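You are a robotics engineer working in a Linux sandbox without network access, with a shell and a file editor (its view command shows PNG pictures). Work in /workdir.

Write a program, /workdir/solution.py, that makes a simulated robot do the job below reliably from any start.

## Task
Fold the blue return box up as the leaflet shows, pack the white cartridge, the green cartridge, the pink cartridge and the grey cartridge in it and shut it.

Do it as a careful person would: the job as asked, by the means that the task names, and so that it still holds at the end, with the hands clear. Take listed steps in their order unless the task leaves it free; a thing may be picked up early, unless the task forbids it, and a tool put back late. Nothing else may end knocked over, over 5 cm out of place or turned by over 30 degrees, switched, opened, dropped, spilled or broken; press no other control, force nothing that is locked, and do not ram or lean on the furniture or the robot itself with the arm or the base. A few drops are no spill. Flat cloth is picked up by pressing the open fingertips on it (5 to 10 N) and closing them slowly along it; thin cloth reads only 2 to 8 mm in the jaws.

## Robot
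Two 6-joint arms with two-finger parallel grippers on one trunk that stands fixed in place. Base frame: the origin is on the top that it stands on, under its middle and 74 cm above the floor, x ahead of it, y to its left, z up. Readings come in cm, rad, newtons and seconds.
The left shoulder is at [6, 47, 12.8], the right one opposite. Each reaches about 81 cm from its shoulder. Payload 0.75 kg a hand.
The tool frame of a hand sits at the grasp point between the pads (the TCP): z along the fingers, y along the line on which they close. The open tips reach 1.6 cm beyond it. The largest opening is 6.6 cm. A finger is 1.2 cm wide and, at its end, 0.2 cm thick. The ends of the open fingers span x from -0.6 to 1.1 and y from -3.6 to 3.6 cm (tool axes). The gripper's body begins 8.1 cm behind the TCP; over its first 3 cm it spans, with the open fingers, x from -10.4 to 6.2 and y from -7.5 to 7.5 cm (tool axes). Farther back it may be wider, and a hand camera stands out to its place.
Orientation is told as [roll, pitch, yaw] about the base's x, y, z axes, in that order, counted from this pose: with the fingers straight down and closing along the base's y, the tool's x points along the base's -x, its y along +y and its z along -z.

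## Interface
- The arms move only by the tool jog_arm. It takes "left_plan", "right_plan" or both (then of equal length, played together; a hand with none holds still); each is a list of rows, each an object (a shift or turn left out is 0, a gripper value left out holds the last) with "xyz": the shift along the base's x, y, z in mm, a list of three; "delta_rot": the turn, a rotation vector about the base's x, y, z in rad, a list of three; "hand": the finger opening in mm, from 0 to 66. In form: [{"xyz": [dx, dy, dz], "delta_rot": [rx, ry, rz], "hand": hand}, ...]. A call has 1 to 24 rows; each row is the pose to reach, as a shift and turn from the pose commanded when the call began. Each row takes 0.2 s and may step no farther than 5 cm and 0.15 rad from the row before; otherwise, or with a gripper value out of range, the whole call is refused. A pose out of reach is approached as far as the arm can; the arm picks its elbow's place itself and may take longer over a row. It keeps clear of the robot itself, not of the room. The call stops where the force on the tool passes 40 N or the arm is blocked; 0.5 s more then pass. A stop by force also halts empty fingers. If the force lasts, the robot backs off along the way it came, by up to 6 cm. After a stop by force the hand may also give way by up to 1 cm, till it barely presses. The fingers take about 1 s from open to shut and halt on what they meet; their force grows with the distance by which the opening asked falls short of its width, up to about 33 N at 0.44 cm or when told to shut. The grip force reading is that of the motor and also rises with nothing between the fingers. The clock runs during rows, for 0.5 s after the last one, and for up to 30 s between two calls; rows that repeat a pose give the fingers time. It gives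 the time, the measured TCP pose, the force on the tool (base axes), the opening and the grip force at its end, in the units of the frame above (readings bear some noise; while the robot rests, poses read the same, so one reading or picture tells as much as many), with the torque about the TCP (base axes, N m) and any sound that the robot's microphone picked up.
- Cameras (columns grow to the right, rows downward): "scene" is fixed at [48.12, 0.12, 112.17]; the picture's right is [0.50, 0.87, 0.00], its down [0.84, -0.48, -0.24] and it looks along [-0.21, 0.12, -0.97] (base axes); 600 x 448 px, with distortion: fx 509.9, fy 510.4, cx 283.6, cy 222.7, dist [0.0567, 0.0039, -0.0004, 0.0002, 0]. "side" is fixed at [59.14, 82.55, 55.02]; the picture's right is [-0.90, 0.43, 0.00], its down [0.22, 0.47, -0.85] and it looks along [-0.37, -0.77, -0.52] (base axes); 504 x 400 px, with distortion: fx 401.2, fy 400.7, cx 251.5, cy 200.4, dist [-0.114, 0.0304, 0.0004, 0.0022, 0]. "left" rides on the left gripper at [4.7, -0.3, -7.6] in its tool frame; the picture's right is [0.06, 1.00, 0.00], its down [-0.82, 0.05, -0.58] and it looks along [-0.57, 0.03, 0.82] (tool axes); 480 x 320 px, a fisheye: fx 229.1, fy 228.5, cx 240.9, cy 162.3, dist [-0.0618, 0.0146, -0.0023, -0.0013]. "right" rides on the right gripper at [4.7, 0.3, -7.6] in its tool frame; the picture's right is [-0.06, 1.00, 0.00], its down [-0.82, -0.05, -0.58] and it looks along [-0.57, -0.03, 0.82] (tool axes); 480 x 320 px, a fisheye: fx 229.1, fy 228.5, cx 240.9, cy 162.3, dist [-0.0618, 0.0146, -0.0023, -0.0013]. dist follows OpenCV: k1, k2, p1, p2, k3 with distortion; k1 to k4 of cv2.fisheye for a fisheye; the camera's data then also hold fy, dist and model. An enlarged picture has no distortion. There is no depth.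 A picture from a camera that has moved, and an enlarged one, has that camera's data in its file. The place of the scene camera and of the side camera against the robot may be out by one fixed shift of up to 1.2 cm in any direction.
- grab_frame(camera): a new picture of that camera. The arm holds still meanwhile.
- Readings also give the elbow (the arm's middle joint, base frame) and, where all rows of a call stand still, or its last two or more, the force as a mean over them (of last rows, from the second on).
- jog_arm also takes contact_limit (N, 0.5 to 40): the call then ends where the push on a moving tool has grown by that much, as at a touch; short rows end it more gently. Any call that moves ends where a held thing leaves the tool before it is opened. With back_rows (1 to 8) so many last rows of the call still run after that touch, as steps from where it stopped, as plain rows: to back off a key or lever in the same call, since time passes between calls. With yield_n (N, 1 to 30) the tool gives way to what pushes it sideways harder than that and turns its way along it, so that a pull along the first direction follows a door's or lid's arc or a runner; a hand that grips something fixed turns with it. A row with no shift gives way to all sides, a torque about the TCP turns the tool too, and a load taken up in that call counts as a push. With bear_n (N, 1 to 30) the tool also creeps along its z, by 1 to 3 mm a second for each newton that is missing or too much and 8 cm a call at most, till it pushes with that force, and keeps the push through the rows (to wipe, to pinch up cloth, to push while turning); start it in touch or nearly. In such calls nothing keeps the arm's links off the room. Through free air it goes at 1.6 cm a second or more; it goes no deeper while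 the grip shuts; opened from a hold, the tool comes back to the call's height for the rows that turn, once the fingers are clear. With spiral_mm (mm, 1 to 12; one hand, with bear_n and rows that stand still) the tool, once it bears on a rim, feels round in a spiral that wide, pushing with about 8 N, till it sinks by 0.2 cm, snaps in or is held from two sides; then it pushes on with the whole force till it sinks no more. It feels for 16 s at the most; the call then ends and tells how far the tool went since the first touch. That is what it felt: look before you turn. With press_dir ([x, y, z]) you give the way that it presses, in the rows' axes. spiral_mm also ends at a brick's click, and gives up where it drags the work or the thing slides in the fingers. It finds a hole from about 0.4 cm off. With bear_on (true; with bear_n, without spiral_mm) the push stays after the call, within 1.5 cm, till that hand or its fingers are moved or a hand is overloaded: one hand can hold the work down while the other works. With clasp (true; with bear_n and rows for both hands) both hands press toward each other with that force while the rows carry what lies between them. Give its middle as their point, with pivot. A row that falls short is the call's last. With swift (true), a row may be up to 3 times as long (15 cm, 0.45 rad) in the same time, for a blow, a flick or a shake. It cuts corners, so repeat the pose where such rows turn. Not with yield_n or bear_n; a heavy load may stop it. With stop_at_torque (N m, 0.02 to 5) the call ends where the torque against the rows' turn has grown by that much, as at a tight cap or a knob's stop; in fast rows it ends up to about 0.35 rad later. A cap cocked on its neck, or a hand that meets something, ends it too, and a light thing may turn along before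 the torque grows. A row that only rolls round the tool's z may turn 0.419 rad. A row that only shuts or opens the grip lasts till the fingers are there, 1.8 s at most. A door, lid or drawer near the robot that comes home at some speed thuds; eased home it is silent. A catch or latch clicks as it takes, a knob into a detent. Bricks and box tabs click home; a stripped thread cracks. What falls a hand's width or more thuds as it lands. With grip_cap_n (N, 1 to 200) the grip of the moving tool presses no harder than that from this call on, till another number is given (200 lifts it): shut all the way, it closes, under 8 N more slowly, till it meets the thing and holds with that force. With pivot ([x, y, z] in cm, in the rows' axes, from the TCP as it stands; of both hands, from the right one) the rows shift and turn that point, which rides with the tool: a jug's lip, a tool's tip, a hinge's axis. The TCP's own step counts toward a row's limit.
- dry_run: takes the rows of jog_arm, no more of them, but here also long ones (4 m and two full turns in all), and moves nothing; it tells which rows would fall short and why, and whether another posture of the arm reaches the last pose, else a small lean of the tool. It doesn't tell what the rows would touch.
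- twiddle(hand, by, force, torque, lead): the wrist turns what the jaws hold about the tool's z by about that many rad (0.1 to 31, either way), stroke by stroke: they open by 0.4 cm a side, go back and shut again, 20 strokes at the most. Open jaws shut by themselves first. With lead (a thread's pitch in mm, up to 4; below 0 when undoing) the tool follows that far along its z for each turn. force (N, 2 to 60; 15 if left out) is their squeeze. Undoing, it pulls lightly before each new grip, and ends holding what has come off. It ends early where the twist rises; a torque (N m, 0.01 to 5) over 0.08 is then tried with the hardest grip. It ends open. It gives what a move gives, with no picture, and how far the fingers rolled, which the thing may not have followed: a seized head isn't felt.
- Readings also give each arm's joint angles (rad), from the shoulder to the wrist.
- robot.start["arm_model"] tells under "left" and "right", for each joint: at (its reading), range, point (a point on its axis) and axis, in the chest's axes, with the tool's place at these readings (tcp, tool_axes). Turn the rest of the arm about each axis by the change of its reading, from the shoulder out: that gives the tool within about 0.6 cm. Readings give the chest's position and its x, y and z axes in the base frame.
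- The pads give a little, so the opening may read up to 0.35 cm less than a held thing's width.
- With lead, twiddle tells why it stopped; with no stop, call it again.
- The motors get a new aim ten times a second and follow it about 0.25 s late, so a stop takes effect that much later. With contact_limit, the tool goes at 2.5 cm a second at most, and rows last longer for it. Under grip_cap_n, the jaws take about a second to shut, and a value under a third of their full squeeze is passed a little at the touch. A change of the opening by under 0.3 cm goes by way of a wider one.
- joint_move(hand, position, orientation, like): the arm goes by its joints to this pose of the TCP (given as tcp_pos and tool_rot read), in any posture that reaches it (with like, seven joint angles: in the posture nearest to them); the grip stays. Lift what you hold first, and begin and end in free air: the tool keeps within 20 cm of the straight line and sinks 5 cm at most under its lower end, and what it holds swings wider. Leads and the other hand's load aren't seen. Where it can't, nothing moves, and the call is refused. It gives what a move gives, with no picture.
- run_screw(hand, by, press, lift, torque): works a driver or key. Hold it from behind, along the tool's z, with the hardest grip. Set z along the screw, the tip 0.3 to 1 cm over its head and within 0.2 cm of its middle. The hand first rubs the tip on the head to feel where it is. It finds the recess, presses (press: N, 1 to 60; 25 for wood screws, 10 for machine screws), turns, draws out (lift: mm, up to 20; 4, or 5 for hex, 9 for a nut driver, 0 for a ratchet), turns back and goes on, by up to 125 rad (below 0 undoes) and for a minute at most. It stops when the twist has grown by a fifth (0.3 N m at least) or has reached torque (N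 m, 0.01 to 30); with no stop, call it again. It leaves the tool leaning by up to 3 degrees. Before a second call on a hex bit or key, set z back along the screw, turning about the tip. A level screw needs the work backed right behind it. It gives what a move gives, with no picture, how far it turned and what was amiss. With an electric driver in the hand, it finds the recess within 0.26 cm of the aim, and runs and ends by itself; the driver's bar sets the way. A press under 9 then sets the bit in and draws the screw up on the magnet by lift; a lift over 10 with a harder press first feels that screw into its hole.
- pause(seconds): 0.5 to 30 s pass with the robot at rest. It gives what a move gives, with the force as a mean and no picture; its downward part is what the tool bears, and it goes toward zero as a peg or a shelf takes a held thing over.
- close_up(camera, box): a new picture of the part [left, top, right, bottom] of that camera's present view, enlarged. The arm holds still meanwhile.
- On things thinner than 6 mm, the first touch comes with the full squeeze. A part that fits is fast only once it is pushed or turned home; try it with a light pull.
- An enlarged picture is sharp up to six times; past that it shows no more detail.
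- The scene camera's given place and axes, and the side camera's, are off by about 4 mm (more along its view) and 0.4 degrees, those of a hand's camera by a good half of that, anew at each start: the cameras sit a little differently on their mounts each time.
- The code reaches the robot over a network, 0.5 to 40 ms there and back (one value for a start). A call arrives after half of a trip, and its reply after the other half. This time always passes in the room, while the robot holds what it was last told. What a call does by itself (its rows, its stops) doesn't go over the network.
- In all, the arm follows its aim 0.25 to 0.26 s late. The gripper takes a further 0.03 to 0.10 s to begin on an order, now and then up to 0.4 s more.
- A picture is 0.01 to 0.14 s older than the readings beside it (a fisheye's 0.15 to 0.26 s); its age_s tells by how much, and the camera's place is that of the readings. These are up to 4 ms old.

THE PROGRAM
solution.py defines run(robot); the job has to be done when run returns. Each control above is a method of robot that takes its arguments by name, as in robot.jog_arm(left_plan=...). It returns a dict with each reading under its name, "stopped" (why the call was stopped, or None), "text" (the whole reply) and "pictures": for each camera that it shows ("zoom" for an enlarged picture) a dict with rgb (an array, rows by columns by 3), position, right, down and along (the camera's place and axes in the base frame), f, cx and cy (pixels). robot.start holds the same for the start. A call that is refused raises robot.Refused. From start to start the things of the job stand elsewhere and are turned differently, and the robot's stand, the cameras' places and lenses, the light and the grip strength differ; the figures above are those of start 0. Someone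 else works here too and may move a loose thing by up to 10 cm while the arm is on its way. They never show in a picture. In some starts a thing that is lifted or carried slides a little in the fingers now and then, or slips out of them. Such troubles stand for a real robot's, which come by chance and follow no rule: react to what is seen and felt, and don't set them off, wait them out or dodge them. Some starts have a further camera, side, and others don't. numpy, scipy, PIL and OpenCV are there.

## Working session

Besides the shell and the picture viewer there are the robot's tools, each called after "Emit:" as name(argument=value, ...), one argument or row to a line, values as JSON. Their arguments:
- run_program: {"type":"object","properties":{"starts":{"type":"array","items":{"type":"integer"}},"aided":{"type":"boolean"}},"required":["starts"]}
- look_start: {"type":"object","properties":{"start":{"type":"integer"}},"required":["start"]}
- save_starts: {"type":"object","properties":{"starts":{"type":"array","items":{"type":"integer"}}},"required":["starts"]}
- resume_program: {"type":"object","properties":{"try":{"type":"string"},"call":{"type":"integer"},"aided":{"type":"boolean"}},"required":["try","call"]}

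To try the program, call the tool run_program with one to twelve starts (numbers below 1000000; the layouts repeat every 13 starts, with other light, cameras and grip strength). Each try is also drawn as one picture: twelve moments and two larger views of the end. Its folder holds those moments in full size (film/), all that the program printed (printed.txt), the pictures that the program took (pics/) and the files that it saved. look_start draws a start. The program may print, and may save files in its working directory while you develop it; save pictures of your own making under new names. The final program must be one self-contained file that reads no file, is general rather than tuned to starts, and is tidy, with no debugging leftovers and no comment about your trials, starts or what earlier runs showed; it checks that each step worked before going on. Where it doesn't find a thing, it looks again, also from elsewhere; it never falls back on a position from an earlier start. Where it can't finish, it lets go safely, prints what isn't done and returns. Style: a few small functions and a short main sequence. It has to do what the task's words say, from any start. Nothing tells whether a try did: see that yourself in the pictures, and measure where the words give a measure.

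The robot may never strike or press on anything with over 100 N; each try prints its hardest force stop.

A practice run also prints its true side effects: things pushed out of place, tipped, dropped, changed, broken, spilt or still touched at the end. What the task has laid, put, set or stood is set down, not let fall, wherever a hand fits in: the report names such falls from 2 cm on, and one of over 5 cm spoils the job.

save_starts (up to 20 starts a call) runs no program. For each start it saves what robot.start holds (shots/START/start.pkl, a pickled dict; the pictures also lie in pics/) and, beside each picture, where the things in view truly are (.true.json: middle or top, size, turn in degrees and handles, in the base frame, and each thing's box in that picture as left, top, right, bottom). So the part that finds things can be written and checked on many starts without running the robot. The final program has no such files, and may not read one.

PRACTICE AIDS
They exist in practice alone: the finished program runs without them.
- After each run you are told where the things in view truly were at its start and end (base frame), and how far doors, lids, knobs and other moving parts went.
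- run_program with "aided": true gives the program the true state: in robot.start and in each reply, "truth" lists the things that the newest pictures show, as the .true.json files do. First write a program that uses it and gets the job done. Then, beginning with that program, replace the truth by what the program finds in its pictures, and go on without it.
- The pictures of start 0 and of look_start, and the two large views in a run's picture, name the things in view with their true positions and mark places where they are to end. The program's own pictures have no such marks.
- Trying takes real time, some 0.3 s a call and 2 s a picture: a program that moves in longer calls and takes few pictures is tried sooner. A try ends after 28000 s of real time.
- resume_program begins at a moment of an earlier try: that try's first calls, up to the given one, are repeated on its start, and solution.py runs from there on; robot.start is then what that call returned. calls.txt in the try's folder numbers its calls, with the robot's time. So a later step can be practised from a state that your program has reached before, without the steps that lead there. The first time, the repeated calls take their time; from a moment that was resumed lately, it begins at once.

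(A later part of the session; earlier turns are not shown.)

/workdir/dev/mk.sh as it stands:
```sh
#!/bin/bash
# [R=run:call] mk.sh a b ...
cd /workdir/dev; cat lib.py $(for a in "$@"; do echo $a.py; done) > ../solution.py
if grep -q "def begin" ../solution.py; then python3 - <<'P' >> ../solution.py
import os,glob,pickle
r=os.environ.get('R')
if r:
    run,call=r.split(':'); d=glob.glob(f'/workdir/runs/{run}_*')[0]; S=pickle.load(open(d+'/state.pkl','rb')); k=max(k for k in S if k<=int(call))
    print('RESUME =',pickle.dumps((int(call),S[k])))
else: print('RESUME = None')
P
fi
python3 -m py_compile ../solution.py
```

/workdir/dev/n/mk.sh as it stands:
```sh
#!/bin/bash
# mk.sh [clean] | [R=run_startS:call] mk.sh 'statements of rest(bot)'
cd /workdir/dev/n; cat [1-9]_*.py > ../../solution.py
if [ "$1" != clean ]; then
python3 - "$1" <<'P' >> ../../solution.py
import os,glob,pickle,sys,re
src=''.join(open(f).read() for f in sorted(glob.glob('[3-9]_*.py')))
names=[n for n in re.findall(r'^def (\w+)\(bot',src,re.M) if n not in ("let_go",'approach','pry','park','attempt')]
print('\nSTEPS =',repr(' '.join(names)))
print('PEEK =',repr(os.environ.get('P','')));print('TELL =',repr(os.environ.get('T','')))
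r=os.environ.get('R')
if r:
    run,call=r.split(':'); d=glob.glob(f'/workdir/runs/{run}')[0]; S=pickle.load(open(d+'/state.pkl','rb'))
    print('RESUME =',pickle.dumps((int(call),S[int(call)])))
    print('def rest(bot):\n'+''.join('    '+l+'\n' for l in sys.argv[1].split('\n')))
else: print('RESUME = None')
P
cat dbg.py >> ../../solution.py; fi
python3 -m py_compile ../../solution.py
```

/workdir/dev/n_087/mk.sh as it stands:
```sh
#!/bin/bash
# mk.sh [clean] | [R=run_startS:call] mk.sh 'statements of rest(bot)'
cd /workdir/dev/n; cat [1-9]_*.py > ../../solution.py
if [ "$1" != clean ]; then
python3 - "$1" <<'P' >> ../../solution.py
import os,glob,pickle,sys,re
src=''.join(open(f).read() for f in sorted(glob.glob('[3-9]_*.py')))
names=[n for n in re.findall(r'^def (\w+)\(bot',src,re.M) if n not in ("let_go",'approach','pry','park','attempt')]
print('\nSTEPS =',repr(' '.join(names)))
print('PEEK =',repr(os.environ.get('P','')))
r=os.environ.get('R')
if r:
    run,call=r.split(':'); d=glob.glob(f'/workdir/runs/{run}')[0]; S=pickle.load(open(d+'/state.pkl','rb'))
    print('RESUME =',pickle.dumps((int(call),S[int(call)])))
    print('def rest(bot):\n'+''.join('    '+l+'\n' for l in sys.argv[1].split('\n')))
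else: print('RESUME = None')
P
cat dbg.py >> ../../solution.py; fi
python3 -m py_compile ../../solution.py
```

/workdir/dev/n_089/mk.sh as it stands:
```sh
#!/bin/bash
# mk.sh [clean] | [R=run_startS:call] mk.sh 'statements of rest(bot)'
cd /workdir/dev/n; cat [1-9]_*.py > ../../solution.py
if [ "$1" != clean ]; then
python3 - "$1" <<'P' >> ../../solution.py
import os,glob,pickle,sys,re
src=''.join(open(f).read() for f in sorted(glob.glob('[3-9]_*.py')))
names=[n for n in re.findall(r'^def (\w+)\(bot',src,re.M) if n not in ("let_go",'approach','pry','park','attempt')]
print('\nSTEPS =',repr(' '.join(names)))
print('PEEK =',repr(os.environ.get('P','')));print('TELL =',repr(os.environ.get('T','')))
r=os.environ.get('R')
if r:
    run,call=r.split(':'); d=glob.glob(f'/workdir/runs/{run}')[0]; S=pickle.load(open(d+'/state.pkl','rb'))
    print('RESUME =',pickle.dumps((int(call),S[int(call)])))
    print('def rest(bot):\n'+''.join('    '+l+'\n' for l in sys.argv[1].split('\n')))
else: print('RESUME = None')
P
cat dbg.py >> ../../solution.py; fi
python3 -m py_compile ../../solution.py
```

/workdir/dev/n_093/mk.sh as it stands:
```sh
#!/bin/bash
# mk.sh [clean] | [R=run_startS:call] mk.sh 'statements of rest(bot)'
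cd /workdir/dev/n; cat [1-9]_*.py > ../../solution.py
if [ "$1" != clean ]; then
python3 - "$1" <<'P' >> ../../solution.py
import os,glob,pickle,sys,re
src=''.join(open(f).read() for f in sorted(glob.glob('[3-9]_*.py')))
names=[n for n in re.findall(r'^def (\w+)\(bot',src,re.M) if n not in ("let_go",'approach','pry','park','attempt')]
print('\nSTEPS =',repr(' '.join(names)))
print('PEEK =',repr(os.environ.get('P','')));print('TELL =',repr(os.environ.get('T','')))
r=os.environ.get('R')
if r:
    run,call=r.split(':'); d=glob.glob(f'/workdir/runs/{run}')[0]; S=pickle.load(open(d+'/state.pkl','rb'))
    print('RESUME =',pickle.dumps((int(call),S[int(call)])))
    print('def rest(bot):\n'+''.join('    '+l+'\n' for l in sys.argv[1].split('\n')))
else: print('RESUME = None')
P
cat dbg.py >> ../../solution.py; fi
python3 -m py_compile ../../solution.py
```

```bash
cd /workdir/dev/n && ./mk.sh clean && wc -l ../../solution.py
```

```text
1369 ../../solution.py
```

Emit:
run_program(
  starts=[44,45,46,47,48,49,50,51,52,53,54,55],
)

```text
start 44: the program ran to its end; ended at 1063 s after 758 calls; force stops 0; side effects: none; picture: runs/094_start44/film.png
truly, at the start (base frame, cm): blue return box middle [24.2, -4.3, 0.2], turned 99.0 degrees; white cartridge middle [29.7, 25.7, 1.5], turned 16.0 degrees; blue return box inside top [23.8, -4.4, 0.3], turned 99.0 degrees; green cartridge middle [28.2, 32.3, 1.5], turned 10.0 degrees; pink cartridge middle [26.7, 38.8, 1.5], turned 16.0 degrees; grey cartridge middle [25.2, 45.3, 1.5], turned 10.0 degrees; blue return box left inner wall middle [27.6, -25.0, 0.2], turned to 0.0 degrees (shut 90.0, open 0.0); small filter tray middle [27.5, 35.5, 0.6], turned 13.0 degrees; blue return box left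 wall top middle [27.0, -21.6, 0.2], turned to 0.0 degrees (shut 90.0, open 0.0); blue return box left front ear middle [35.9, -16.1, 0.2], turned to -0.0 degrees (shut 90.0, open 0.0); blue return box right inner wall middle [20.8, 16.3, 0.2], turned to 0.0 degrees (shut 90.0, open 0.0); blue return box left outer wall middle [26.5, -18.1, 0.2], turned to 0.0 degrees (shut 90.0, open 0.0); blue return box right wall top middle [21.4, 12.9, 0.2], turned to 0.0 degrees (shut 90.0, open 0.0); blue return box right front ear middle [31.6, 10.5, 0.2], turned to -0.0 degrees (shut 90.0, open 0.0); blue return box right outer wall middle [22.0, 9.5, 0.2], turned to 0.0 degrees (shut 90.0, open 0.0); blue return box left back ear middle [16.8, -19.2, 0.2], turned to 0.0 degrees (shut 90.0, open 0.0)
truly, at the end (base frame, cm): blue return box middle [26.4, -4.2, 0.2], turned 84.0 degrees; white cartridge middle [23.1, -8.8, 1.4], turned -5.0 degrees; blue return box inside top [26.0, -4.1, 0.3], turned 84.0 degrees; green cartridge middle [23.7, -1.8, 1.4], turned -7.0 degrees; pink cartridge middle [29.0, -6.3, 1.4], turned -6.0 degrees; grey cartridge middle [29.7, 0.4, 1.4], turned -6.0 degrees; small filter tray middle [27.5, 35.5, 0.6], turned 13.0 degrees; blue return box left wall top middle [25.3, -14.6, 6.4], turned to 93.6 degrees (shut 90.0, open 0.0); blue return box left outer wall middle [25.3, -15.0, 3.3], turned to 89.6 degrees (shut 90.0, open 0.0); blue return box left front ear middle [29.0, -15.0, 3.2], turned to 89.6 degrees (shut 90.0, open 0.0); blue return box left inner wall middle [25.4, -14.2, 3.3], turned to 85.8 degrees (shut 90.0, open 0.0); blue return box left lid wing middle [25.5, -13.4, 3.9], turned to 101.3 degrees (shut 90.0, open 0.0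); blue return box left back ear middle [21.7, -14.2, 3.1], turned to 89.6 degrees (shut 90.0, open 0.0); blue return box right wall top middle [27.6, 6.3, 6.4], turned to 92.2 degrees (shut 90.0, open 0.0); blue return box lid middle [26.4, -4.2, 6.2], turned to 90.9 degrees (shut 90.0, open 0.0); blue return box right outer wall middle [27.6, 6.6, 3.3], turned to 89.6 degrees (shut 90.0, open 0.0)
truly, parts that move: blue return box left inner wall turns from 90 (shut) to 0 (open) degrees: 0 at the start, 0 to 110.4 on the way, 85.8 at the end; blue return box left wall top turns from 90 (shut) to 0 (open) degrees: 0 at the start, -0.5 to 98.2 on the way, 93.6 at the end; blue return box left front ear turns from 90 (shut) to 0 (open) degrees: -0 at the start, -14.2 to 129.4 on the way, 89.6 at the end; blue return box right inner wall turns from 90 (shut) to 0 (open) degrees: 0 at the start, 0 to 110.7 on the way, 87.1 at the end; blue return box left outer wall turns from 90 (shut) to 0 (open) degrees: 0 at the start, -1.3 to 90.7 on the way, 89.6 at the end; blue return box right wall top turns from 90 (shut) to 0 (open) degrees: 0 at the start, -0.1 to 98.2 on the way, 92.2 at the end; blue return box right front ear turns from 90 (shut) to 0 (open) degrees: -0 at the start, -20.8 to 112.9 on the way, 89.6 at the end; blue return box right outer wall turns from 90 (shut) to 0 (open) degrees: 0 at the start, -0.1 to 91.1 on the way, 89.6 at the end
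Trying again: the cartridge is no longer where it was.

start 45: the program ran to its end; ended at 1165 s after 829 calls; force stops 0; side effects: none; picture: runs/094_start45/film.png
truly, at the start (base frame, cm): blue return box middle [26.6, -2.1, 0.2], turned 98.0 degrees; white cartridge middle [36.8, 40.4, 1.5], turned 115.0 degrees; blue return box inside top [26.2, -2.2, 0.3], turned 98.0 degrees; green cartridge middle [30.6, 37.9, 1.5], turned 109.0 degrees; pink cartridge middle [24.4, 35.3, 1.5], turned 115.0 degrees; grey cartridge middle [18.2, 32.8, 1.5], turned 109.0 degrees; blue return box front wall middle [36.3, -0.7, 0.2], turned to 0.0 degrees (shut 90.0, open 0.0); blue return box right outer wall middle [24.6, 11.7, 0.2], turned to 0.0 degrees (shut 90.0, open 0.0); blue return box back wall middle [16.9, -3.5, 0.2], turned to -0.0 degrees (shut 90.0, open 0.0); blue return box right front ear middle [34.3, 12.6, 0.2], turned to -0.0 degrees (shut 90.0, open 0.0); blue return box right wall top middle [24.1, 15.2, 0.2], turned to 0.0 degrees (shut 90.0, open 0.0); blue return box right back ear middle [15.1, 9.8, 0.2], turned to 0.0 degrees (shut 90.0, open 0.0); blue return box left outer wall middle [28.6, -16.0, 0.2], turned to 0.0 degrees (shut 90.0, open 0.0); blue return box left front ear middle [38.1, -14.1, 0.2], turned to -0.0 degrees (shut 90.0, open 0.0); blue return box right inner wall middle [23.6, 18.6, 0.2], turned to 0.0 degrees (shut 90.0, open 0.0); blue return box left back ear middle [18.9, -16.8, 0.2], turned to 0.0 degrees (shut 90.0, open 0.0)
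truly, at the end (base frame, cm): blue return box middle [26.4, -4.0, 0.2], turned 84.0 degrees; white cartridge middle [22.5, -8.6, 1.4], turned 175.0 degrees; blue return box inside top [26.0, -4.0, 0.3], turned 84.0 degrees; green cartridge middle [24.0, -2.2, 1.4], turned 176.0 degrees; pink cartridge middle [29.0, -5.8, 1.4], turned 175.0 degrees; grey cartridge middle [29.8, 0.4, 1.4], turned 175.0 degrees; small filter tray middle [27.5, 36.6, 0.6], turned 112.0 degrees; blue return box left wall top middle [25.3, -14.5, 6.4], turned to 93.5 degrees (shut 90.0, open 0.0); blue return box left outer wall middle [25.2, -14.8, 3.3], turned to 89.6 degrees (shut 90.0, open 0.0); blue return box left front ear middle [28.9, -14.8, 3.2], turned to 89.6 degrees (shut 90.0, open 0.0); blue return box left inner wall middle [25.3, -14.1, 3.3], turned to 85.8 degrees (shut 90.0, open 0.0); blue return box left lid wing middle [25.4, -13.2, 3.9], turned to 100.8 degrees (shut 90.0, open 0.0); blue return box left back ear middle [21.7, -14.1, 3.1], turned to 89.6 degrees (shut 90.0, open 0.0); blue return box right wall top middle [27.5, 6.5, 6.5], turned to 89.5 degrees (shut 90.0, open 0.0); blue return box right outer wall middle [27.5, 6.8, 3.3], turned to 89.6 degrees (shut 90.0, open 0.0); blue return box lid middle [26.3, -4.0, 6.2], turned to 91.0 degrees (shut 90.0, open 0.0)
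truly, parts that move: blue return box front wall turns from 90 (shut) to 0 (open) degrees: 0 at the start, 0 to 92.1 on the way, 89.3 at the end; blue return box right outer wall turns from 90 (shut) to 0 (open) degrees: 0 at the start, 0 to 91.1 on the way, 89.6 at the end; blue return box back wall turns from 90 (shut) to 0 (open) degrees: -0 at the start, -0 to 92 on the way, 91 at the end; blue return box right front ear turns from 90 (shut) to 0 (open) degrees: -0 at the start, -22 to 112.2 on the way, 89.6 at the end; blue return box right wall top turns from 90 (shut) to 0 (open) degrees: 0 at the start, 0 to 98.2 on the way, 89.5 at the end; blue return box right back ear turns from 90 (shut) to 0 (open) degrees: 0 at the start, -19.7 to 122.8 on the way, 89.6 at the end; blue return box left outer wall turns from 90 (shut) to 0 (open) degrees: 0 at the start, -4.2 to 90.7 on the way, 89.6 at the end; blue return box left front ear turns from 90 (shut) to 0 (open) degrees: -0 at the start, -19 to 117.9 on the way, 89.6 at the end
Trying again: the flat box did not slide to its place.
Trying again: the wing springs back too far.
Trying again: the wing springs back too far.

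start 46: the program ran to its end; ended at 1069 s after 786 calls; force stops 1, the hardest at 40 N; side effects: none; picture: runs/094_start46/film.png
truly, at the start (base frame, cm): blue return box middle [26.3, -7.9, 0.2], turned 114.0 degrees; white cartridge middle [30.5, 45.3, 1.5], turned 151.0 degrees; blue return box inside top [25.9, -8.1, 0.3], turned 114.0 degrees; green cartridge middle [26.9, 39.7, 1.5], turned 145.0 degrees; pink cartridge middle [23.3, 34.0, 1.5], turned 151.0 degrees; grey cartridge middle [19.7, 28.4, 1.5], turned 145.0 degrees; blue return box left inner wall middle [34.7, -27.1, 0.2], turned to 0.0 degrees (shut 90.0, open 0.0); blue return box left wall top middle [33.3, -24.0, 0.2], turned to 0.0 degrees (shut 90.0, open 0.0); small filter tray middle [25.1, 36.8, 0.6], turned 148.0 degrees; blue return box left outer wall middle [31.9, -20.8, 0.2], turned to 0.0 degrees (shut 90.0, open 0.0); blue return box left back ear middle [22.8, -24.2, 0.2], turned to 0.0 degrees (shut 90.0, open 0.0); blue return box left front ear middle [40.6, -16.4, 0.2], turned to -0.0 degrees (shut 90.0, open 0.0); blue return box left lid wing middle [13.2, -26.8, 0.2], turned to 0.0 degrees (shut 90.0, open 0.0)
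truly, at the end (base frame, cm): blue return box middle [24.6, -4.2, 0.2], turned 79.0 degrees; white cartridge middle [21.2, -8.7, 1.4], turned 171.0 degrees; blue return box inside top [24.2, -4.1, 0.3], turned 79.0 degrees; green cartridge middle [21.9, -1.8, 1.4], turned 171.0 degrees; pink cartridge middle [27.1, -6.2, 1.4], turned 170.0 degrees; grey cartridge middle [28.0, 0.4, 1.4], turned 170.0 degrees; small filter tray middle [25.1, 36.8, 0.6], turned 148.0 degrees; blue return box left wall top middle [22.6, -14.5, 6.4], turned to 93.3 degrees (shut 90.0, open 0.0); blue return box left front ear middle [26.2, -15.2, 3.2], turned to 89.6 degrees (shut 90.0, open 0.0); blue return box left outer wall middle [22.5, -14.8, 3.3], turned to 89.6 degrees (shut 90.0, open 0.0); blue return box left inner wall middle [22.6, -14.1, 3.3], turned to 86.0 degrees (shut 90.0, open 0.0); blue return box left lid wing middle [22.8, -13.3, 3.9], turned to 99.4 degrees (shut 90.0, open 0.0); blue return box left back ear middle [19.0, -13.8, 3.1], turned to 89.6 degrees (shut 90.0, open 0.0); blue return box right wall top middle [26.6, 6.2, 6.5], turned to 89.6 degrees (shut 90.0, open 0.0); blue return box right back ear middle [23.1, 6.9, 3.1], turned to 89.6 degrees (shut 90.0, open 0.0); blue return box right outer wall middle [26.7, 6.5, 3.3], turned to 89.6 degrees (shut 90.0, open 0.0)
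truly, parts that move: blue return box left inner wall turns from 90 (shut) to 0 (open) degrees: 0 at the start, -0.1 to 110.9 on the way, 86 at the end; blue return box left wall top turns from 90 (shut) to 0 (open) degrees: 0 at the start, -0.2 to 98.5 on the way, 93.3 at the end; blue return box left outer wall turns from 90 (shut) to 0 (open) degrees: 0 at the start, -6.1 to 90.5 on the way, 89.6 at the end; blue return box left back ear turns from 90 (shut) to 0 (open) degrees: 0 at the start, -9.1 to 123.9 on the way, 89.6 at the end; blue return box left front ear turns from 90 (shut) to 0 (open) degrees: -0 at the start, -17.6 to 131 on the way, 89.6 at the end; blue return box left lid wing turns from 90 (shut) to 0 (open) degrees: 0 at the start, 0 to 172 on the way, 99.4 at the end; blue return box back wall turns from 90 (shut) to 0 (open) degrees: -0 at the start, -0 to 91.6 on the way, 91.1 at the end; blue return box front wall turns from 90 (shut) to 0 (open) degrees: 0 at the start, 0 to 144.4 on the way, 89.2 at the end
Trying again: the back wall does not stand.
Trying again: the wing springs back too far.

start 47: the program ran to its end; ended at 1065 s after 774 calls; force stops 0; side effects: none; picture: runs/094_start47/film.png
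truly, at the start (base frame, cm): blue return box middle [26.2, -9.1, 0.2], turned 93.0 degrees; white cartridge middle [3.0, 21.6, 1.5], turned -58.0 degrees; blue return box inside top [25.8, -9.1, 0.3], turned 93.0 degrees; green cartridge middle [8.9, 24.9, 1.5], turned -64.0 degrees; pink cartridge middle [14.7, 28.2, 1.5], turned -58.0 degrees; grey cartridge middle [20.6, 31.5, 1.5], turned -64.0 degrees; blue return box left inner wall middle [27.3, -30.0, 0.2], turned to 0.0 degrees (shut 90.0, open 0.0); blue return box left wall top middle [27.1, -26.5, 0.2], turned to 0.0 degrees (shut 90.0, open 0.0); blue return box left front ear middle [36.6, -22.0, 0.2], turned to -0.0 degrees (shut 90.0, open 0.0); blue return box left outer wall middle [26.9, -23.1, 0.2], turned to 0.0 degrees (shut 90.0, open 0.0); blue return box left back ear middle [17.3, -23.1, 0.2], turned to 0.0 degrees (shut 90.0, open 0.0); small filter tray middle [11.8, 26.5, 0.6], turned -61.0 degrees; blue return box front wall middle [35.9, -8.5, 0.2], turned to 0.0 degrees (shut 90.0, open 0.0)
truly, at the end (base frame, cm): blue return box middle [25.6, -4.8, 0.2], turned 80.0 degrees; white cartridge middle [22.6, -9.4, 1.4], turned -10.0 degrees; blue return box inside top [25.2, -4.7, 0.3], turned 80.0 degrees; green cartridge middle [23.6, -2.7, 1.4], turned -10.0 degrees; pink cartridge middle [27.8, -7.0, 1.4], turned -9.0 degrees; grey cartridge middle [29.4, -0.6, 1.4], turned -9.0 degrees; small filter tray middle [11.8, 26.5, 0.6], turned -61.0 degrees; blue return box left wall top middle [23.8, -15.2, 6.4], turned to 93.7 degrees (shut 90.0, open 0.0); blue return box left front ear middle [27.4, -15.8, 3.2], turned to 89.6 degrees (shut 90.0, open 0.0); blue return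 box left outer wall middle [23.7, -15.5, 3.3], turned to 89.6 degrees (shut 90.0, open 0.0); blue return box left inner wall middle [23.9, -14.8, 3.3], turned to 85.7 degrees (shut 90.0, open 0.0); blue return box left lid wing middle [24.0, -14.2, 3.9], turned to 95.1 degrees (shut 90.0, open 0.0); blue return box left back ear middle [20.3, -14.5, 3.1], turned to 89.6 degrees (shut 90.0, open 0.0); blue return box right wall top middle [27.5, 5.5, 6.4], turned to 92.0 degrees (shut 90.0, open 0.0); blue return box right back ear middle [23.9, 6.2, 3.1], turned to 89.6 degrees (shut 90.0, open 0.0); blue return box right outer wall middle [27.5, 5.9, 3.3], turned to 89.6 degrees (shut 90.0, open 0.0)
truly, parts that move: blue return box left inner wall turns from 90 (shut) to 0 (open) degrees: 0 at the start, 0 to 111.6 on the way, 85.7 at the end; blue return box left wall top turns from 90 (shut) to 0 (open) degrees: 0 at the start, -0.4 to 98.5 on the way, 93.7 at the end; blue return box left front ear turns from 90 (shut) to 0 (open) degrees: -0 at the start, -17 to 128.7 on the way, 89.6 at the end; blue return box left outer wall turns from 90 (shut) to 0 (open) degrees: 0 at the start, -4.2 to 90.9 on the way, 89.6 at the end; blue return box left back ear turns from 90 (shut) to 0 (open) degrees: 0 at the start, -10.2 to 120.9 on the way, 89.6 at the end; blue return box front wall turns from 90 (shut) to 0 (open) degrees: 0 at the start, 0 to 92 on the way, 89.2 at the end; blue return box left lid wing turns from 90 (shut) to 0 (open) degrees: 0 at the start, 0 to 172 on the way, 95.1 at the end; blue return box back wall turns from 90 (shut) to 0 (open) degrees: -0 at the start, -0 to 91.2 on the way, 91.1 at the end

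start 48: the program ran to its end; ended at 1034 s after 743 calls; force stops 0; side effects: none; picture: runs/094_start48/film.png
truly, at the start (base frame, cm): blue return box middle [25.5, -5.5, 0.2], turned 64.0 degrees; white cartridge middle [30.4, 46.5, 1.5], turned 166.0 degrees; blue return box inside top [25.1, -5.4, 0.3], turned 64.0 degrees; green cartridge middle [28.5, 40.1, 1.5], turned 160.0 degrees; pink cartridge middle [26.6, 33.7, 1.5], turned 166.0 degrees; grey cartridge middle [24.6, 27.3, 1.5], turned 160.0 degrees; small filter tray middle [27.5, 36.9, 0.6], turned 163.0 degrees; blue return box left front ear middle [28.4, -21.9, 0.2], turned to -0.0 degrees (shut 90.0, open 0.0); blue return box left inner wall middle [16.4, -24.4, 0.2], turned to 0.0 degrees (shut 90.0, open 0.0); blue return box left wall top middle [17.9, -21.3, 0.2], turned to 0.0 degrees (shut 90.0, open 0.0); blue return box left outer wall middle [19.4, -18.1, 0.2], turned to 0.0 degrees (shut 90.0, open 0.0); blue return box front wall middle [34.3, -9.8, 0.2], turned to 0.0 degrees (shut 90.0, open 0.0)
truly, at the end (base frame, cm): blue return box middle [26.0, -4.2, 0.2], turned 85.0 degrees; white cartridge middle [22.7, -8.8, 1.4], turned 177.0 degrees; blue return box inside top [25.6, -4.2, 0.3], turned 85.0 degrees; green cartridge middle [23.2, -2.2, 1.4], turned 176.0 degrees; pink cartridge middle [28.3, -6.3, 1.4], turned 176.0 degrees; grey cartridge middle [28.8, 0.3, 1.4], turned 175.0 degrees; small filter tray middle [27.5, 36.9, 0.6], turned 163.0 degrees; blue return box left wall top middle [25.0, -14.7, 6.4], turned to 93.0 degrees (shut 90.0, open 0.0); blue return box left outer wall middle [25.0, -15.0, 3.3], turned to 89.6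 degrees (shut 90.0, open 0.0); blue return box left front ear middle [28.7, -15.0, 3.2], turned to 89.6 degrees (shut 90.0, open 0.0); blue return box left inner wall middle [25.0, -14.3, 3.3], turned to 86.3 degrees (shut 90.0, open 0.0); blue return box left lid wing middle [25.1, -13.7, 3.9], turned to 94.8 degrees (shut 90.0, open 0.0); blue return box left back ear middle [21.4, -14.4, 3.1], turned to 89.6 degrees (shut 90.0, open 0.0); blue return box right wall top middle [26.9, 6.3, 6.4], turned to 91.5 degrees (shut 90.0, open 0.0); blue return box right outer wall middle [27.0, 6.6, 3.3], turned to 89.6 degrees (shut 90.0, open 0.0); blue return box right back ear middle [23.4, 6.6, 3.1], turned to 89.6 degrees (shut 90.0, open 0.0)
truly, parts that move: blue return box left front ear turns from 90 (shut) to 0 (open) degrees: -0 at the start, -13.5 to 118.9 on the way, 89.6 at the end; blue return box left inner wall turns from 90 (shut) to 0 (open) degrees: 0 at the start, 0 to 110.9 on the way, 86.3 at the end; blue return box left wall top turns from 90 (shut) to 0 (open) degrees: 0 at the start, -0.3 to 98.3 on the way, 93 at the end; blue return box left outer wall turns from 90 (shut) to 0 (open) degrees: 0 at the start, -2.6 to 90.4 on the way, 89.6 at the end; blue return box front wall turns from 90 (shut) to 0 (open) degrees: 0 at the start, 0 to 92.1 on the way, 89.2 at the end; blue return box left back ear turns from 90 (shut) to 0 (open) degrees: 0 at the start, -7.6 to 124.7 on the way, 89.6 at the end; blue return box left lid wing turns from 90 (shut) to 0 (open) degrees: 0 at the start, 0 to 172 on the way, 94.8 at the end; blue return box back wall turns from 90 (shut) to 0 (open) degrees: -0 at the start, -0 to 92 on the way, 91.2 at the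 end

start 49: the program ran to its end; ended at 1061 s after 760 calls; force stops 0; side effects: none; picture: runs/094_start49/film.png
truly, at the start (base frame, cm): blue return box middle [27.6, -6.5, 0.2], turned 124.0 degrees; white cartridge middle [21.9, 26.1, 1.5], turned -39.0 degrees; blue return box inside top [27.3, -6.8, 0.3], turned 124.0 degrees; green cartridge middle [26.4, 31.1, 1.5], turned -45.0 degrees; pink cartridge middle [30.9, 36.1, 1.5], turned -39.0 degrees; grey cartridge middle [35.3, 41.1, 1.5], turned -45.0 degrees; blue return box front wall middle [35.7, -1.1, 0.2], turned to 0.0 degrees (shut 90.0, open 0.0); blue return box right front ear middle [28.1, 10.0, 0.2], turned to -0.0 degrees (shut 90.0, open 0.0); blue return box right outer wall middle [19.8, 5.1, 0.2], turned to 0.0 degrees (shut 90.0, open 0.0); blue return box right wall top middle [17.9, 8.0, 0.2], turned to 0.0 degrees (shut 90.0, open 0.0); blue return box back wall middle [19.5, -12.0, 0.2], turned to -0.0 degrees (shut 90.0, open 0.0); blue return box right inner wall middle [16.0, 10.8, 0.2], turned to 0.0 degrees (shut 90.0, open 0.0); blue return box right back ear middle [12.1, -0.7, 0.2], turned to 0.0 degrees (shut 90.0, open 0.0); blue return box left front ear middle [43.2, -12.4, 0.2], turned to -0.0 degrees (shut 90.0, open 0.0); blue return box left outer wall middle [35.4, -18.2, 0.2], turned to 0.0 degrees (shut 90.0, open 0.0); small filter tray middle [28.6, 33.6, 0.6], turned -42.0 degrees
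truly, at the end (base frame, cm): blue return box middle [28.1, -4.1, 0.2], turned 83.0 degrees; white cartridge middle [25.2, -8.7, 1.4], turned -6.0 degrees; blue return box inside top [27.7, -4.0, 0.3], turned 83.0 degrees; green cartridge middle [25.5, -2.1, 1.4], turned -7.0 degrees; pink cartridge middle [31.0, -6.3, 1.4], turned -7.0 degrees; grey cartridge middle [31.3, 0.4, 1.4], turned -6.0 degrees; small filter tray middle [28.6, 33.6, 0.6], turned -42.0 degrees; blue return box left wall top middle [26.9, -14.5, 6.4], turned to 93.2 degrees (shut 90.0, open 0.0); blue return box left outer wall middle [26.8, -14.9, 3.3], turned to 89.6 degrees (shut 90.0, open 0.0); blue return box left front ear middle [30.6, -15.0, 3.2], turned to 89.6 degrees (shut 90.0, open 0.0); blue return box left inner wall middle [26.9, -14.1, 3.3], turned to 86.2 degrees (shut 90.0, open 0.0); blue return box left lid wing middle [27.1, -13.5, 3.9], turned to 96.0 degrees (shut 90.0, open 0.0); blue return box left back ear middle [23.3, -14.1, 3.1], turned to 89.6 degrees (shut 90.0, open 0.0); blue return box right wall top middle [29.4, 6.4, 6.4], turned to 91.5 degrees (shut 90.0, open 0.0); blue return box lid middle [28.1, -4.1, 6.2], turned to 90.8 degrees (shut 90.0, open 0.0); blue return box right outer wall middle [29.4, 6.7, 3.3], turned to 89.6 degrees (shut 90.0, open 0.0)
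truly, parts that move: blue return box front wall turns from 90 (shut) to 0 (open) degrees: 0 at the start, 0 to 91.9 on the way, 89.1 at the end; blue return box right front ear turns from 90 (shut) to 0 (open) degrees: -0 at the start, -20.9 to 111.2 on the way, 89.6 at the end; blue return box right outer wall turns from 90 (shut) to 0 (open) degrees: 0 at the start, -1.7 to 91.1 on the way, 89.6 at the end; blue return box right wall top turns from 90 (shut) to 0 (open) degrees: 0 at the start, -0.2 to 98.2 on the way, 91.5 at the end; blue return box back wall turns from 90 (shut) to 0 (open) degrees: -0 at the start, -0 to 92 on the way, 91.2 at the end; blue return box right inner wall turns from 90 (shut) to 0 (open) degrees: 0 at the start, 0 to 111.2 on the way, 87.9 at the end; blue return box right back ear turns from 90 (shut) to 0 (open) degrees: 0 at the start, -21.3 to 123.8 on the way, 89.6 at the end; blue return box left front ear turns from 90 (shut) to 0 (open) degrees: -0 at the start, -14 to 120.8 on the way, 89.6 at the end

start 50: the program ran to its end; ended at 1029 s after 741 calls; force stops 0; side effects: none; picture: runs/094_start50/film.png
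truly, at the start (base frame, cm): blue return box middle [24.8, -9.1, 0.2], turned 115.0 degrees; white cartridge middle [13.1, 33.0, 1.5], turned -82.0 degrees; blue return box inside top [24.4, -9.3, 0.3], turned 115.0 degrees; green cartridge middle [19.8, 33.7, 1.5], turned -88.0 degrees; pink cartridge middle [26.5, 34.3, 1.5], turned -82.0 degrees; grey cartridge middle [33.2, 34.9, 1.5], turned -88.0 degrees; blue return box left inner wall middle [33.6, -28.1, 0.2], turned to 0.0 degrees (shut 90.0, open 0.0); blue return box left wall top middle [32.2, -25.0, 0.2], turned to 0.0 degrees (shut 90.0, open 0.0); small filter tray middle [23.2, 34.0, 0.6], turned -85.0 degrees; blue return box left outer wall middle [30.7, -21.8, 0.2], turned to 0.0 degrees (shut 90.0, open 0.0); blue return box left back ear middle [21.7, -25.4, 0.2], turned to 0.0 degrees (shut 90.0, open 0.0); blue return box left front ear middle [39.2, -17.3, 0.2], turned to -0.0 degrees (shut 90.0, open 0.0); blue return box left lid wing middle [12.1, -28.3, 0.2], turned to 0.0 degrees (shut 90.0, open 0.0); blue return box right front ear middle [27.9, 7.2, 0.2], turned to -0.0 degrees (shut 90.0, open 0.0); blue return box right inner wall middle [15.9, 9.8, 0.2], turned to 0.0 degrees (shut 90.0, open 0.0)
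truly, at the end (base frame, cm): blue return box middle [27.9, -4.9, 0.2], turned 83.0 degrees; white cartridge middle [24.1, -9.4, 1.4], turned -6.0 degrees; blue return box inside top [27.5, -4.9, 0.3], turned 83.0 degrees; green cartridge middle [25.1, -2.9, 1.4], turned -7.0 degrees; pink cartridge middle [30.1, -7.4, 1.4], turned -7.0 degrees; grey cartridge middle [30.8, -0.4, 1.4], turned -7.0 degrees; small filter tray middle [23.1, 34.0, 0.6], turned -85.0 degrees; blue return box left wall top middle [26.6, -15.4, 6.4], turned to 93.5 degrees (shut 90.0, open 0.0); blue return box left outer wall middle [26.6, -15.7, 3.3], turned to 89.6 degrees (shut 90.0, open 0.0); blue return box left front ear middle [30.3, -15.8, 3.2], turned to 89.6 degrees (shut 90.0, open 0.0); blue return box left inner wall middle [26.7, -15.0, 3.3], turned to 85.9 degrees (shut 90.0, open 0.0); blue return box left lid wing middle [26.8, -14.3, 3.9], turned to 95.8 degrees (shut 90.0, open 0.0); blue return box left back ear middle [23.1, -14.9, 3.1], turned to 89.6 degrees (shut 90.0, open 0.0); blue return box right wall top middle [29.2, 5.5, 6.4], turned to 91.7 degrees (shut 90.0, open 0.0); blue return box right back ear middle [25.6, 5.9, 3.1], turned to 89.6 degrees (shut 90.0, open 0.0); blue return box right outer wall middle [29.2, 5.8, 3.3], turned to 89.6 degrees (shut 90.0, open 0.0)
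truly, parts that move: blue return box left inner wall turns from 90 (shut) to 0 (open) degrees: 0 at the start, 0 to 111.3 on the way, 85.9 at the end; blue return box left wall top turns from 90 (shut) to 0 (open) degrees: 0 at the start, -0.4 to 98.3 on the way, 93.5 at the end; blue return box left outer wall turns from 90 (shut) to 0 (open) degrees: 0 at the start, -4.4 to 90.6 on the way, 89.6 at the end; blue return box left back ear turns from 90 (shut) to 0 (open) degrees: 0 at the start, -8 to 126.1 on the way, 89.6 at the end; blue return box left front ear turns from 90 (shut) to 0 (open) degrees: -0 at the start, -18.2 to 124.8 on the way, 89.6 at the end; blue return box left lid wing turns from 90 (shut) to 0 (open) degrees: 0 at the start, 0 to 172 on the way, 95.8 at the end; blue return box right front ear turns from 90 (shut) to 0 (open) degrees: -0 at the start, -21 to 116.1 on the way, 89.6 at the end; blue return box right inner wall turns from 90 (shut) to 0 (open) degrees: 0 at the start, 0 to 111.3 on the way, 87.6 at the end

start 51: the program ran to its end; ended at 571 s after 409 calls; force stops 0; side effects: none; picture: runs/094_start51/film.png
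truly, at the start (base frame, cm): blue return box middle [23.8, -3.0, 0.2], turned 84.0 degrees; white cartridge middle [25.3, 32.2, 1.5], turned 99.0 degrees; blue return box inside top [23.4, -2.9, 0.3], turned 84.0 degrees; green cartridge middle [18.7, 31.5, 1.5], turned 93.0 degrees; pink cartridge middle [12.0, 30.8, 1.5], turned 99.0 degrees; grey cartridge middle [5.4, 30.1, 1.5], turned 93.0 degrees; blue return box front wall middle [33.5, -4.0, 0.2], turned to 0.0 degrees (shut 90.0, open 0.0); blue return box right front ear middle [34.8, 9.4, 0.2], turned to -0.0 degrees (shut 90.0, open 0.0); blue return box right outer wall middle [25.2, 10.9, 0.2], turned to 0.0 degrees (shut 90.0, open 0.0); blue return box right wall top middle [25.6, 14.4, 0.2], turned to 0.0 degrees (shut 90.0, open 0.0); blue return box back wall middle [14.0, -2.0, 0.2], turned to -0.0 degrees (shut 90.0, open 0.0); blue return box right back ear middle [15.5, 11.4, 0.2], turned to 0.0 degrees (shut 90.0, open 0.0); blue return box left front ear middle [32.0, -17.4, 0.2], turned to -0.0 degrees (shut 90.0, open 0.0); blue return box right inner wall middle [26.0, 17.8, 0.2], turned to 0.0 degrees (shut 90.0, open 0.0); blue return box left outer wall middle [22.3, -16.9, 0.2], turned to 0.0 degrees (shut 90.0, open 0.0); blue return box left wall top middle [21.9, -20.4, 0.2], turned to 0.0 degrees (shut 90.0, open 0.0)
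truly, at the end (base frame, cm): blue return box middle [30.5, -5.2, 0.2], turned 85.0 degrees; white cartridge middle [25.3, 32.2, 1.5], turned 99.0 degrees; blue return box inside top [30.1, -5.1, 0.3], turned 85.0 degrees; green cartridge middle [18.7, 31.5, 1.5], turned 93.0 degrees; pink cartridge middle [12.0, 30.8, 1.5], turned 99.0 degrees; grey cartridge middle [5.4, 30.1, 1.5], turned 93.0 degrees; blue return box left inner wall middle [28.5, -26.0, 0.3], turned to 0.1 degrees (shut 90.0, open 0.0); small filter tray middle [15.4, 31.1, 0.6], turned 96.0 degrees; blue return box left lid wing middle [18.2, -16.1, 12.3], turned to 1.0 degrees (shut 90.0, open 0.0); blue return box left wall top middle [28.8, -22.6, 0.2], turned to -0.1 degrees (shut 90.0, open 0.0); blue return box left back ear middle [24.2, -16.3, 4.0], turned to 67.0 degrees (shut 90.0, open 0.0); blue return box left front ear middle [33.7, -16.8, 3.6], turned to 74.3 degrees (shut 90.0, open 0.0); blue return box left outer wall middle [29.2, -19.1, 0.2], turned to 0.6 degrees (shut 90.0, open 0.0); blue return box right lid wing middle [20.4, 7.9, 12.3], turned to -1.3 degrees (shut 90.0, open 0.0); blue return box right wall top middle [31.9, 9.5, 5.4], turned to 54.0 degrees (shut 90.0, open 0.0); blue return box tuck flap middle [16.1, -3.8, 20.8], turned to -0.3 degrees (shut 90.0, open 0.0)
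truly, parts that move: blue return box front wall turns from 90 (shut) to 0 (open) degrees: 0 at the start, 0 to 92.1 on the way, 80.4 at the end; blue return box right front ear turns from 90 (shut) to 0 (open) degrees: -0 at the start, -21.4 to 106.8 on the way, 91 at the end; blue return box right outer wall turns from 90 (shut) to 0 (open) degrees: 0 at the start, 0 to 90.6 on the way, 50.7 at the end; blue return box right wall top turns from 90 (shut) to 0 (open) degrees: 0 at the start, 0 to 98.3 on the way, 54 at the end; blue return box back wall turns from 90 (shut) to 0 (open) degrees: -0 at the start, -0 to 92.1 on the way, 68.9 at the end; blue return box right back ear turns from 90 (shut) to 0 (open) degrees: 0 at the start, -21.7 to 122.5 on the way, 88.5 at the end; blue return box left front ear turns from 90 (shut) to 0 (open) degrees: -0 at the start, -16.9 to 123.6 on the way, 74.3 at the end; blue return box right inner wall turns from 90 (shut) to 0 (open) degrees: 0 at the start, 0 to 97 on the way, 52.1 at the end
Trying again: the end wall springs open.
Trying again: the end wall springs open.
Stopped: the end wall springs open. Not done: the left end wall, the right end wall, packing, the lid's wings, shutting the lid.

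start 52: the program ran to its end; ended at 1049 s after 757 calls; force stops 0; side effects: none; picture: runs/094_start52/film.png
truly, at the start (base frame, cm): blue return box middle [26.3, -10.1, 0.2], turned 69.0 degrees; white cartridge middle [33.4, 44.7, 1.5], turned 168.0 degrees; blue return box inside top [26.0, -9.9, 0.3], turned 69.0 degrees; green cartridge middle [31.7, 38.2, 1.5], turned 162.0 degrees; pink cartridge middle [30.0, 31.8, 1.5], turned 168.0 degrees; grey cartridge middle [28.3, 25.3, 1.5], turned 162.0 degrees; blue return box right outer wall middle [31.3, 3.0, 0.2], turned to 0.0 degrees (shut 90.0, open 0.0); blue return box right wall top middle [32.6, 6.2, 0.2], turned to 0.0 degrees (shut 90.0, open 0.0); blue return box right back ear middle [22.1, 6.0, 0.2], turned to 0.0 degrees (shut 90.0, open 0.0); blue return box right inner wall middle [33.8, 9.5, 0.2], turned to 0.0 degrees (shut 90.0, open 0.0); blue return box right front ear middle [40.2, -0.9, 0.2], turned to -0.0 degrees (shut 90.0, open 0.0); blue return box back wall middle [17.2, -6.6, 0.2], turned to -0.0 degrees (shut 90.0, open 0.0); blue return box front wall middle [35.5, -13.6, 0.2], turned to 0.0 degrees (shut 90.0, open 0.0); small filter tray middle [30.9, 35.0, 0.6], turned 165.0 degrees; blue return box right lid wing middle [12.3, 8.2, 0.2], turned to 0.0 degrees (shut 90.0, open 0.0); blue return box lid middle [8.2, -3.1, 0.2], turned to -0.0 degrees (shut 90.0, open 0.0)
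truly, at the end (base frame, cm): blue return box middle [25.4, -5.1, 0.2], turned 81.0 degrees; white cartridge middle [22.1, -10.0, 1.4], turned 173.0 degrees; blue return box inside top [25.0, -5.0, 0.3], turned 81.0 degrees; green cartridge middle [22.9, -2.8, 1.4], turned 172.0 degrees; pink cartridge middle [27.4, -7.3, 1.4], turned 172.0 degrees; grey cartridge middle [29.2, -0.9, 1.4], turned 171.0 degrees; small filter tray middle [30.8, 35.0, 0.6], turned 165.0 degrees; blue return box left wall top middle [23.8, -15.5, 6.4], turned to 92.6 degrees (shut 90.0, open 0.0); blue return box left front ear middle [27.4, -16.1, 3.2], turned to 89.6 degrees (shut 90.0, open 0.0); blue return box left outer wall middle [23.7, -15.8, 3.3], turned to 89.6 degrees (shut 90.0, open 0.0); blue return box left inner wall middle [23.8, -15.1, 3.3], turned to 86.7 degrees (shut 90.0, open 0.0); blue return box left lid wing middle [24.0, -14.2, 3.9], turned to 101.3 degrees (shut 90.0, open 0.0); blue return box left back ear middle [20.2, -14.9, 3.1], turned to 89.6 degrees (shut 90.0, open 0.0); blue return box right wall top middle [27.0, 5.3, 6.5], turned to 91.0 degrees (shut 90.0, open 0.0); blue return box right outer wall middle [27.0, 5.6, 3.3], turned to 89.6 degrees (shut 90.0, open 0.0); blue return box right back ear middle [23.4, 5.8, 3.1], turned to 89.6 degrees (shut 90.0, open 0.0)
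truly, parts that move: blue return box right outer wall turns from 90 (shut) to 0 (open) degrees: 0 at the start, -0.2 to 91.2 on the way, 89.6 at the end; blue return box right wall top turns from 90 (shut) to 0 (open) degrees: 0 at the start, 0 to 98.3 on the way, 91 at the end; blue return box right back ear turns from 90 (shut) to 0 (open) degrees: 0 at the start, -21.9 to 124.2 on the way, 89.6 at the end; blue return box right inner wall turns from 90 (shut) to 0 (open) degrees: 0 at the start, 0 to 111.5 on the way, 88.4 at the end; blue return box right front ear turns from 90 (shut) to 0 (open) degrees: -0 at the start, -22.1 to 113.8 on the way, 89.6 at the end; blue return box back wall turns from 90 (shut) to 0 (open) degrees: -0 at the start, -0 to 92 on the way, 91.2 at the end; blue return box front wall turns from 90 (shut) to 0 (open) degrees: 0 at the start, 0 to 92.1 on the way, 89 at the end; blue return box right lid wing turns from 90 (shut) to 0 (open) degrees: 0 at the start, -1 to 172 on the way, 103.2 at the end

start 53: the program ran to its end; ended at 1105 s after 790 calls; force stops 0; side effects: none; picture: runs/094_start53/film.png
truly, at the start (base frame, cm): blue return box middle [24.1, -5.6, 0.2], turned 91.0 degrees; white cartridge middle [12.6, 25.0, 1.5], turned -71.0 degrees; blue return box inside top [23.7, -5.6, 0.3], turned 91.0 degrees; green cartridge middle [19.0, 26.8, 1.5], turned -77.0 degrees; pink cartridge middle [25.5, 28.7, 1.5], turned -71.0 degrees; grey cartridge middle [31.9, 30.5, 1.5], turned -77.0 degrees; blue return box front wall middle [33.9, -5.3, 0.2], turned to 0.0 degrees (shut 90.0, open 0.0); blue return box right front ear middle [33.5, 8.2, 0.2], turned to -0.0 degrees (shut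 90.0, open 0.0); blue return box right outer wall middle [23.8, 8.4, 0.2], turned to 0.0 degrees (shut 90.0, open 0.0); blue return box right wall top middle [23.7, 11.9, 0.2], turned to 0.0 degrees (shut 90.0, open 0.0); blue return box back wall middle [14.3, -5.8, 0.2], turned to -0.0 degrees (shut 90.0, open 0.0); blue return box right inner wall middle [23.6, 15.4, 0.2], turned to 0.0 degrees (shut 90.0, open 0.0); blue return box right back ear middle [14.1, 7.7, 0.2], turned to 0.0 degrees (shut 90.0, open 0.0); blue return box left front ear middle [34.1, -18.8, 0.2], turned to -0.0 degrees (shut 90.0, open 0.0); blue return box left outer wall middle [24.5, -19.6, 0.2], turned to 0.0 degrees (shut 90.0, open 0.0); blue return box left wall top middle [24.6, -23.0, 0.2], turned to 0.0 degrees (shut 90.0, open 0.0)
truly, at the end (base frame, cm): blue return box middle [28.5, -5.5, 0.2], turned 86.0 degrees; white cartridge middle [25.4, -10.3, 1.4], turned -4.0 degrees; blue return box inside top [28.1, -5.4, 0.3], turned 86.0 degrees; green cartridge middle [25.4, -3.9, 1.4], turned -4.0 degrees; pink cartridge middle [31.0, -7.5, 1.4], turned -3.0 degrees; grey cartridge middle [31.1, -1.1, 1.4], turned -4.0 degrees; small filter tray middle [22.3, 27.8, 0.6], turned -74.0 degrees; blue return box left wall top middle [27.8, -16.0, 6.4], turned to 93.3 degrees (shut 90.0, open 0.0); blue return box left outer wall middle [27.8, -16.3, 3.3], turned to 89.6 degrees (shut 90.0, open 0.0); blue return box left front ear middle [31.5, -16.2, 3.2], turned to 89.6 degrees (shut 90.0, open 0.0); blue return box left inner wall middle [27.8, -15.6, 3.3], turned to 86.1 degrees (shut 90.0, open 0.0); blue return box left back ear middle [24.2, -15.7, 3.1], turned to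 89.6 degrees (shut 90.0, open 0.0); blue return box left lid wing middle [27.9, -14.9, 3.9], turned to 96.0 degrees (shut 90.0, open 0.0); blue return box right wall top middle [29.1, 5.0, 6.4], turned to 91.9 degrees (shut 90.0, open 0.0); blue return box right outer wall middle [29.2, 5.4, 3.3], turned to 89.6 degrees (shut 90.0, open 0.0); blue return box right back ear middle [25.6, 5.3, 3.1], turned to 89.6 degrees (shut 90.0, open 0.0)
truly, parts that move: blue return box front wall turns from 90 (shut) to 0 (open) degrees: 0 at the start, 0 to 92.1 on the way, 89.1 at the end; blue return box right front ear turns from 90 (shut) to 0 (open) degrees: -0 at the start, -19.9 to 114.5 on the way, 89.6 at the end; blue return box right outer wall turns from 90 (shut) to 0 (open) degrees: 0 at the start, -0.1 to 91.2 on the way, 89.6 at the end; blue return box right wall top turns from 90 (shut) to 0 (open) degrees: 0 at the start, -0.1 to 98.2 on the way, 91.9 at the end; blue return box back wall turns from 90 (shut) to 0 (open) degrees: -0 at the start, -0 to 91.9 on the way, 91.2 at the end; blue return box right inner wall turns from 90 (shut) to 0 (open) degrees: 0 at the start, 0 to 110.7 on the way, 87.4 at the end; blue return box right back ear turns from 90 (shut) to 0 (open) degrees: 0 at the start, -21.3 to 123.8 on the way, 89.6 at the end; blue return box left front ear turns from 90 (shut) to 0 (open) degrees: -0 at the start, -15.3 to 135.7 on the way, 89.6 at the end
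Trying again: the end wall springs open.

start 54: the program ran to its end; ended at 1185 s after 827 calls; force stops 0; side effects: none; picture: runs/094_start54/film.png
truly, at the start (base frame, cm): blue return box middle [22.8, -6.9, 0.2], turned 80.0 degrees; white cartridge middle [34.0, 44.6, 1.5], turned -175.0 degrees; blue return box inside top [22.4, -6.8, 0.3], turned 80.0 degrees; green cartridge middle [34.2, 37.9, 1.5], turned 179.0 degrees; pink cartridge middle [34.5, 31.2, 1.5], turned -175.0 degrees; grey cartridge middle [34.7, 24.5, 1.5], turned 179.0 degrees; blue return box right outer wall middle [25.1, 6.9, 0.2], turned to 0.0 degrees (shut 90.0, open 0.0); blue return box right front ear middle [34.5, 4.8, 0.2], turned to -0.0 degrees (shut 90.0, open 0.0); blue return box front wall middle [32.4, -8.5, 0.2], turned to 0.0 degrees (shut 90.0, open 0.0); blue return box right wall top middle [25.7, 10.4, 0.2], turned to 0.0 degrees (shut 90.0, open 0.0); blue return box right inner wall middle [26.2, 13.7, 0.2], turned to 0.0 degrees (shut 90.0, open 0.0); blue return box right back ear middle [15.5, 8.0, 0.2], turned to 0.0 degrees (shut 90.0, open 0.0); blue return box back wall middle [13.1, -5.3, 0.2], turned to -0.0 degrees (shut 90.0, open 0.0); small filter tray middle [34.4, 34.6, 0.6], turned -178.0 degrees; blue return box left front ear middle [30.1, -21.8, 0.2], turned to -0.0 degrees (shut 90.0, open 0.0); blue return box left outer wall middle [20.4, -20.7, 0.2], turned to 0.0 degrees (shut 90.0, open 0.0)
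truly, at the end (base frame, cm): blue return box middle [25.7, -5.0, 0.2], turned 86.0 degrees; white cartridge middle [22.6, -9.8, 1.4], turned 177.0 degrees; blue return box inside top [25.3, -4.9, 0.3], turned 86.0 degrees; green cartridge middle [22.7, -2.9, 1.4], turned 177.0 degrees; pink cartridge middle [28.1, 0.0, 1.4], turned 176.0 degrees; grey cartridge middle [27.5, -6.0, 1.4], turned 177.0 degrees; small filter tray middle [34.4, 34.6, 0.6], turned -178.0 degrees; blue return box left wall top middle [24.9, -15.5, 6.4], turned to 93.4 degrees (shut 90.0, open 0.0); blue return box left outer wall middle [24.9, -15.8, 3.3], turned to 89.6 degrees (shut 90.0, open 0.0); blue return box left front ear middle [28.6, -15.7, 3.2], turned to 89.6 degrees (shut 90.0, open 0.0); blue return box left inner wall middle [24.9, -15.1, 3.3], turned to 85.9 degrees (shut 90.0, open 0.0); blue return box left back ear middle [21.3, -15.2, 3.1], turned to 89.6 degrees (shut 90.0, open 0.0); blue return box left lid wing middle [25.0, -14.2, 3.9], turned to 100.8 degrees (shut 90.0, open 0.0); blue return box right wall top middle [26.5, 5.5, 6.5], turned to 89.7 degrees (shut 90.0, open 0.0); blue return box right outer wall middle [26.6, 5.8, 3.3], turned to 89.6 degrees (shut 90.0, open 0.0); blue return box right back ear middle [22.9, 5.8, 3.1], turned to 89.6 degrees (shut 90.0, open 0.0)
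truly, parts that move: blue return box right outer wall turns from 90 (shut) to 0 (open) degrees: 0 at the start, -2.2 to 91.2 on the way, 89.6 at the end; blue return box right front ear turns from 90 (shut) to 0 (open) degrees: -0 at the start, -20.3 to 114.2 on the way, 89.6 at the end; blue return box front wall turns from 90 (shut) to 0 (open) degrees: 0 at the start, 0 to 92.1 on the way, 89.2 at the end; blue return box right wall top turns from 90 (shut) to 0 (open) degrees: 0 at the start, 0 to 98.2 on the way, 89.7 at the end; blue return box right inner wall turns from 90 (shut) to 0 (open) degrees: 0 at the start, 0 to 114.5 on the way, 89.7 at the end; blue return box right back ear turns from 90 (shut) to 0 (open) degrees: 0 at the start, -21.2 to 122.5 on the way, 89.6 at the end; blue return box back wall turns from 90 (shut) to 0 (open) degrees: -0 at the start, -0 to 92 on the way, 91.2 at the end; blue return box left front ear turns from 90 (shut) to 0 (open) degrees: -0 at the start, -11.4 to 124 on the way, 89.6 at the end
Trying again: the end wall's tabs have not clicked home.
Trying again: the end wall springs open.
Trying again: the right arm finds no way.
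Trying again: the right arm finds no way.

start 55: the program ran to its end; ended at 603 s after 418 calls; force stops 0; side effects: none; picture: runs/094_start55/film.png
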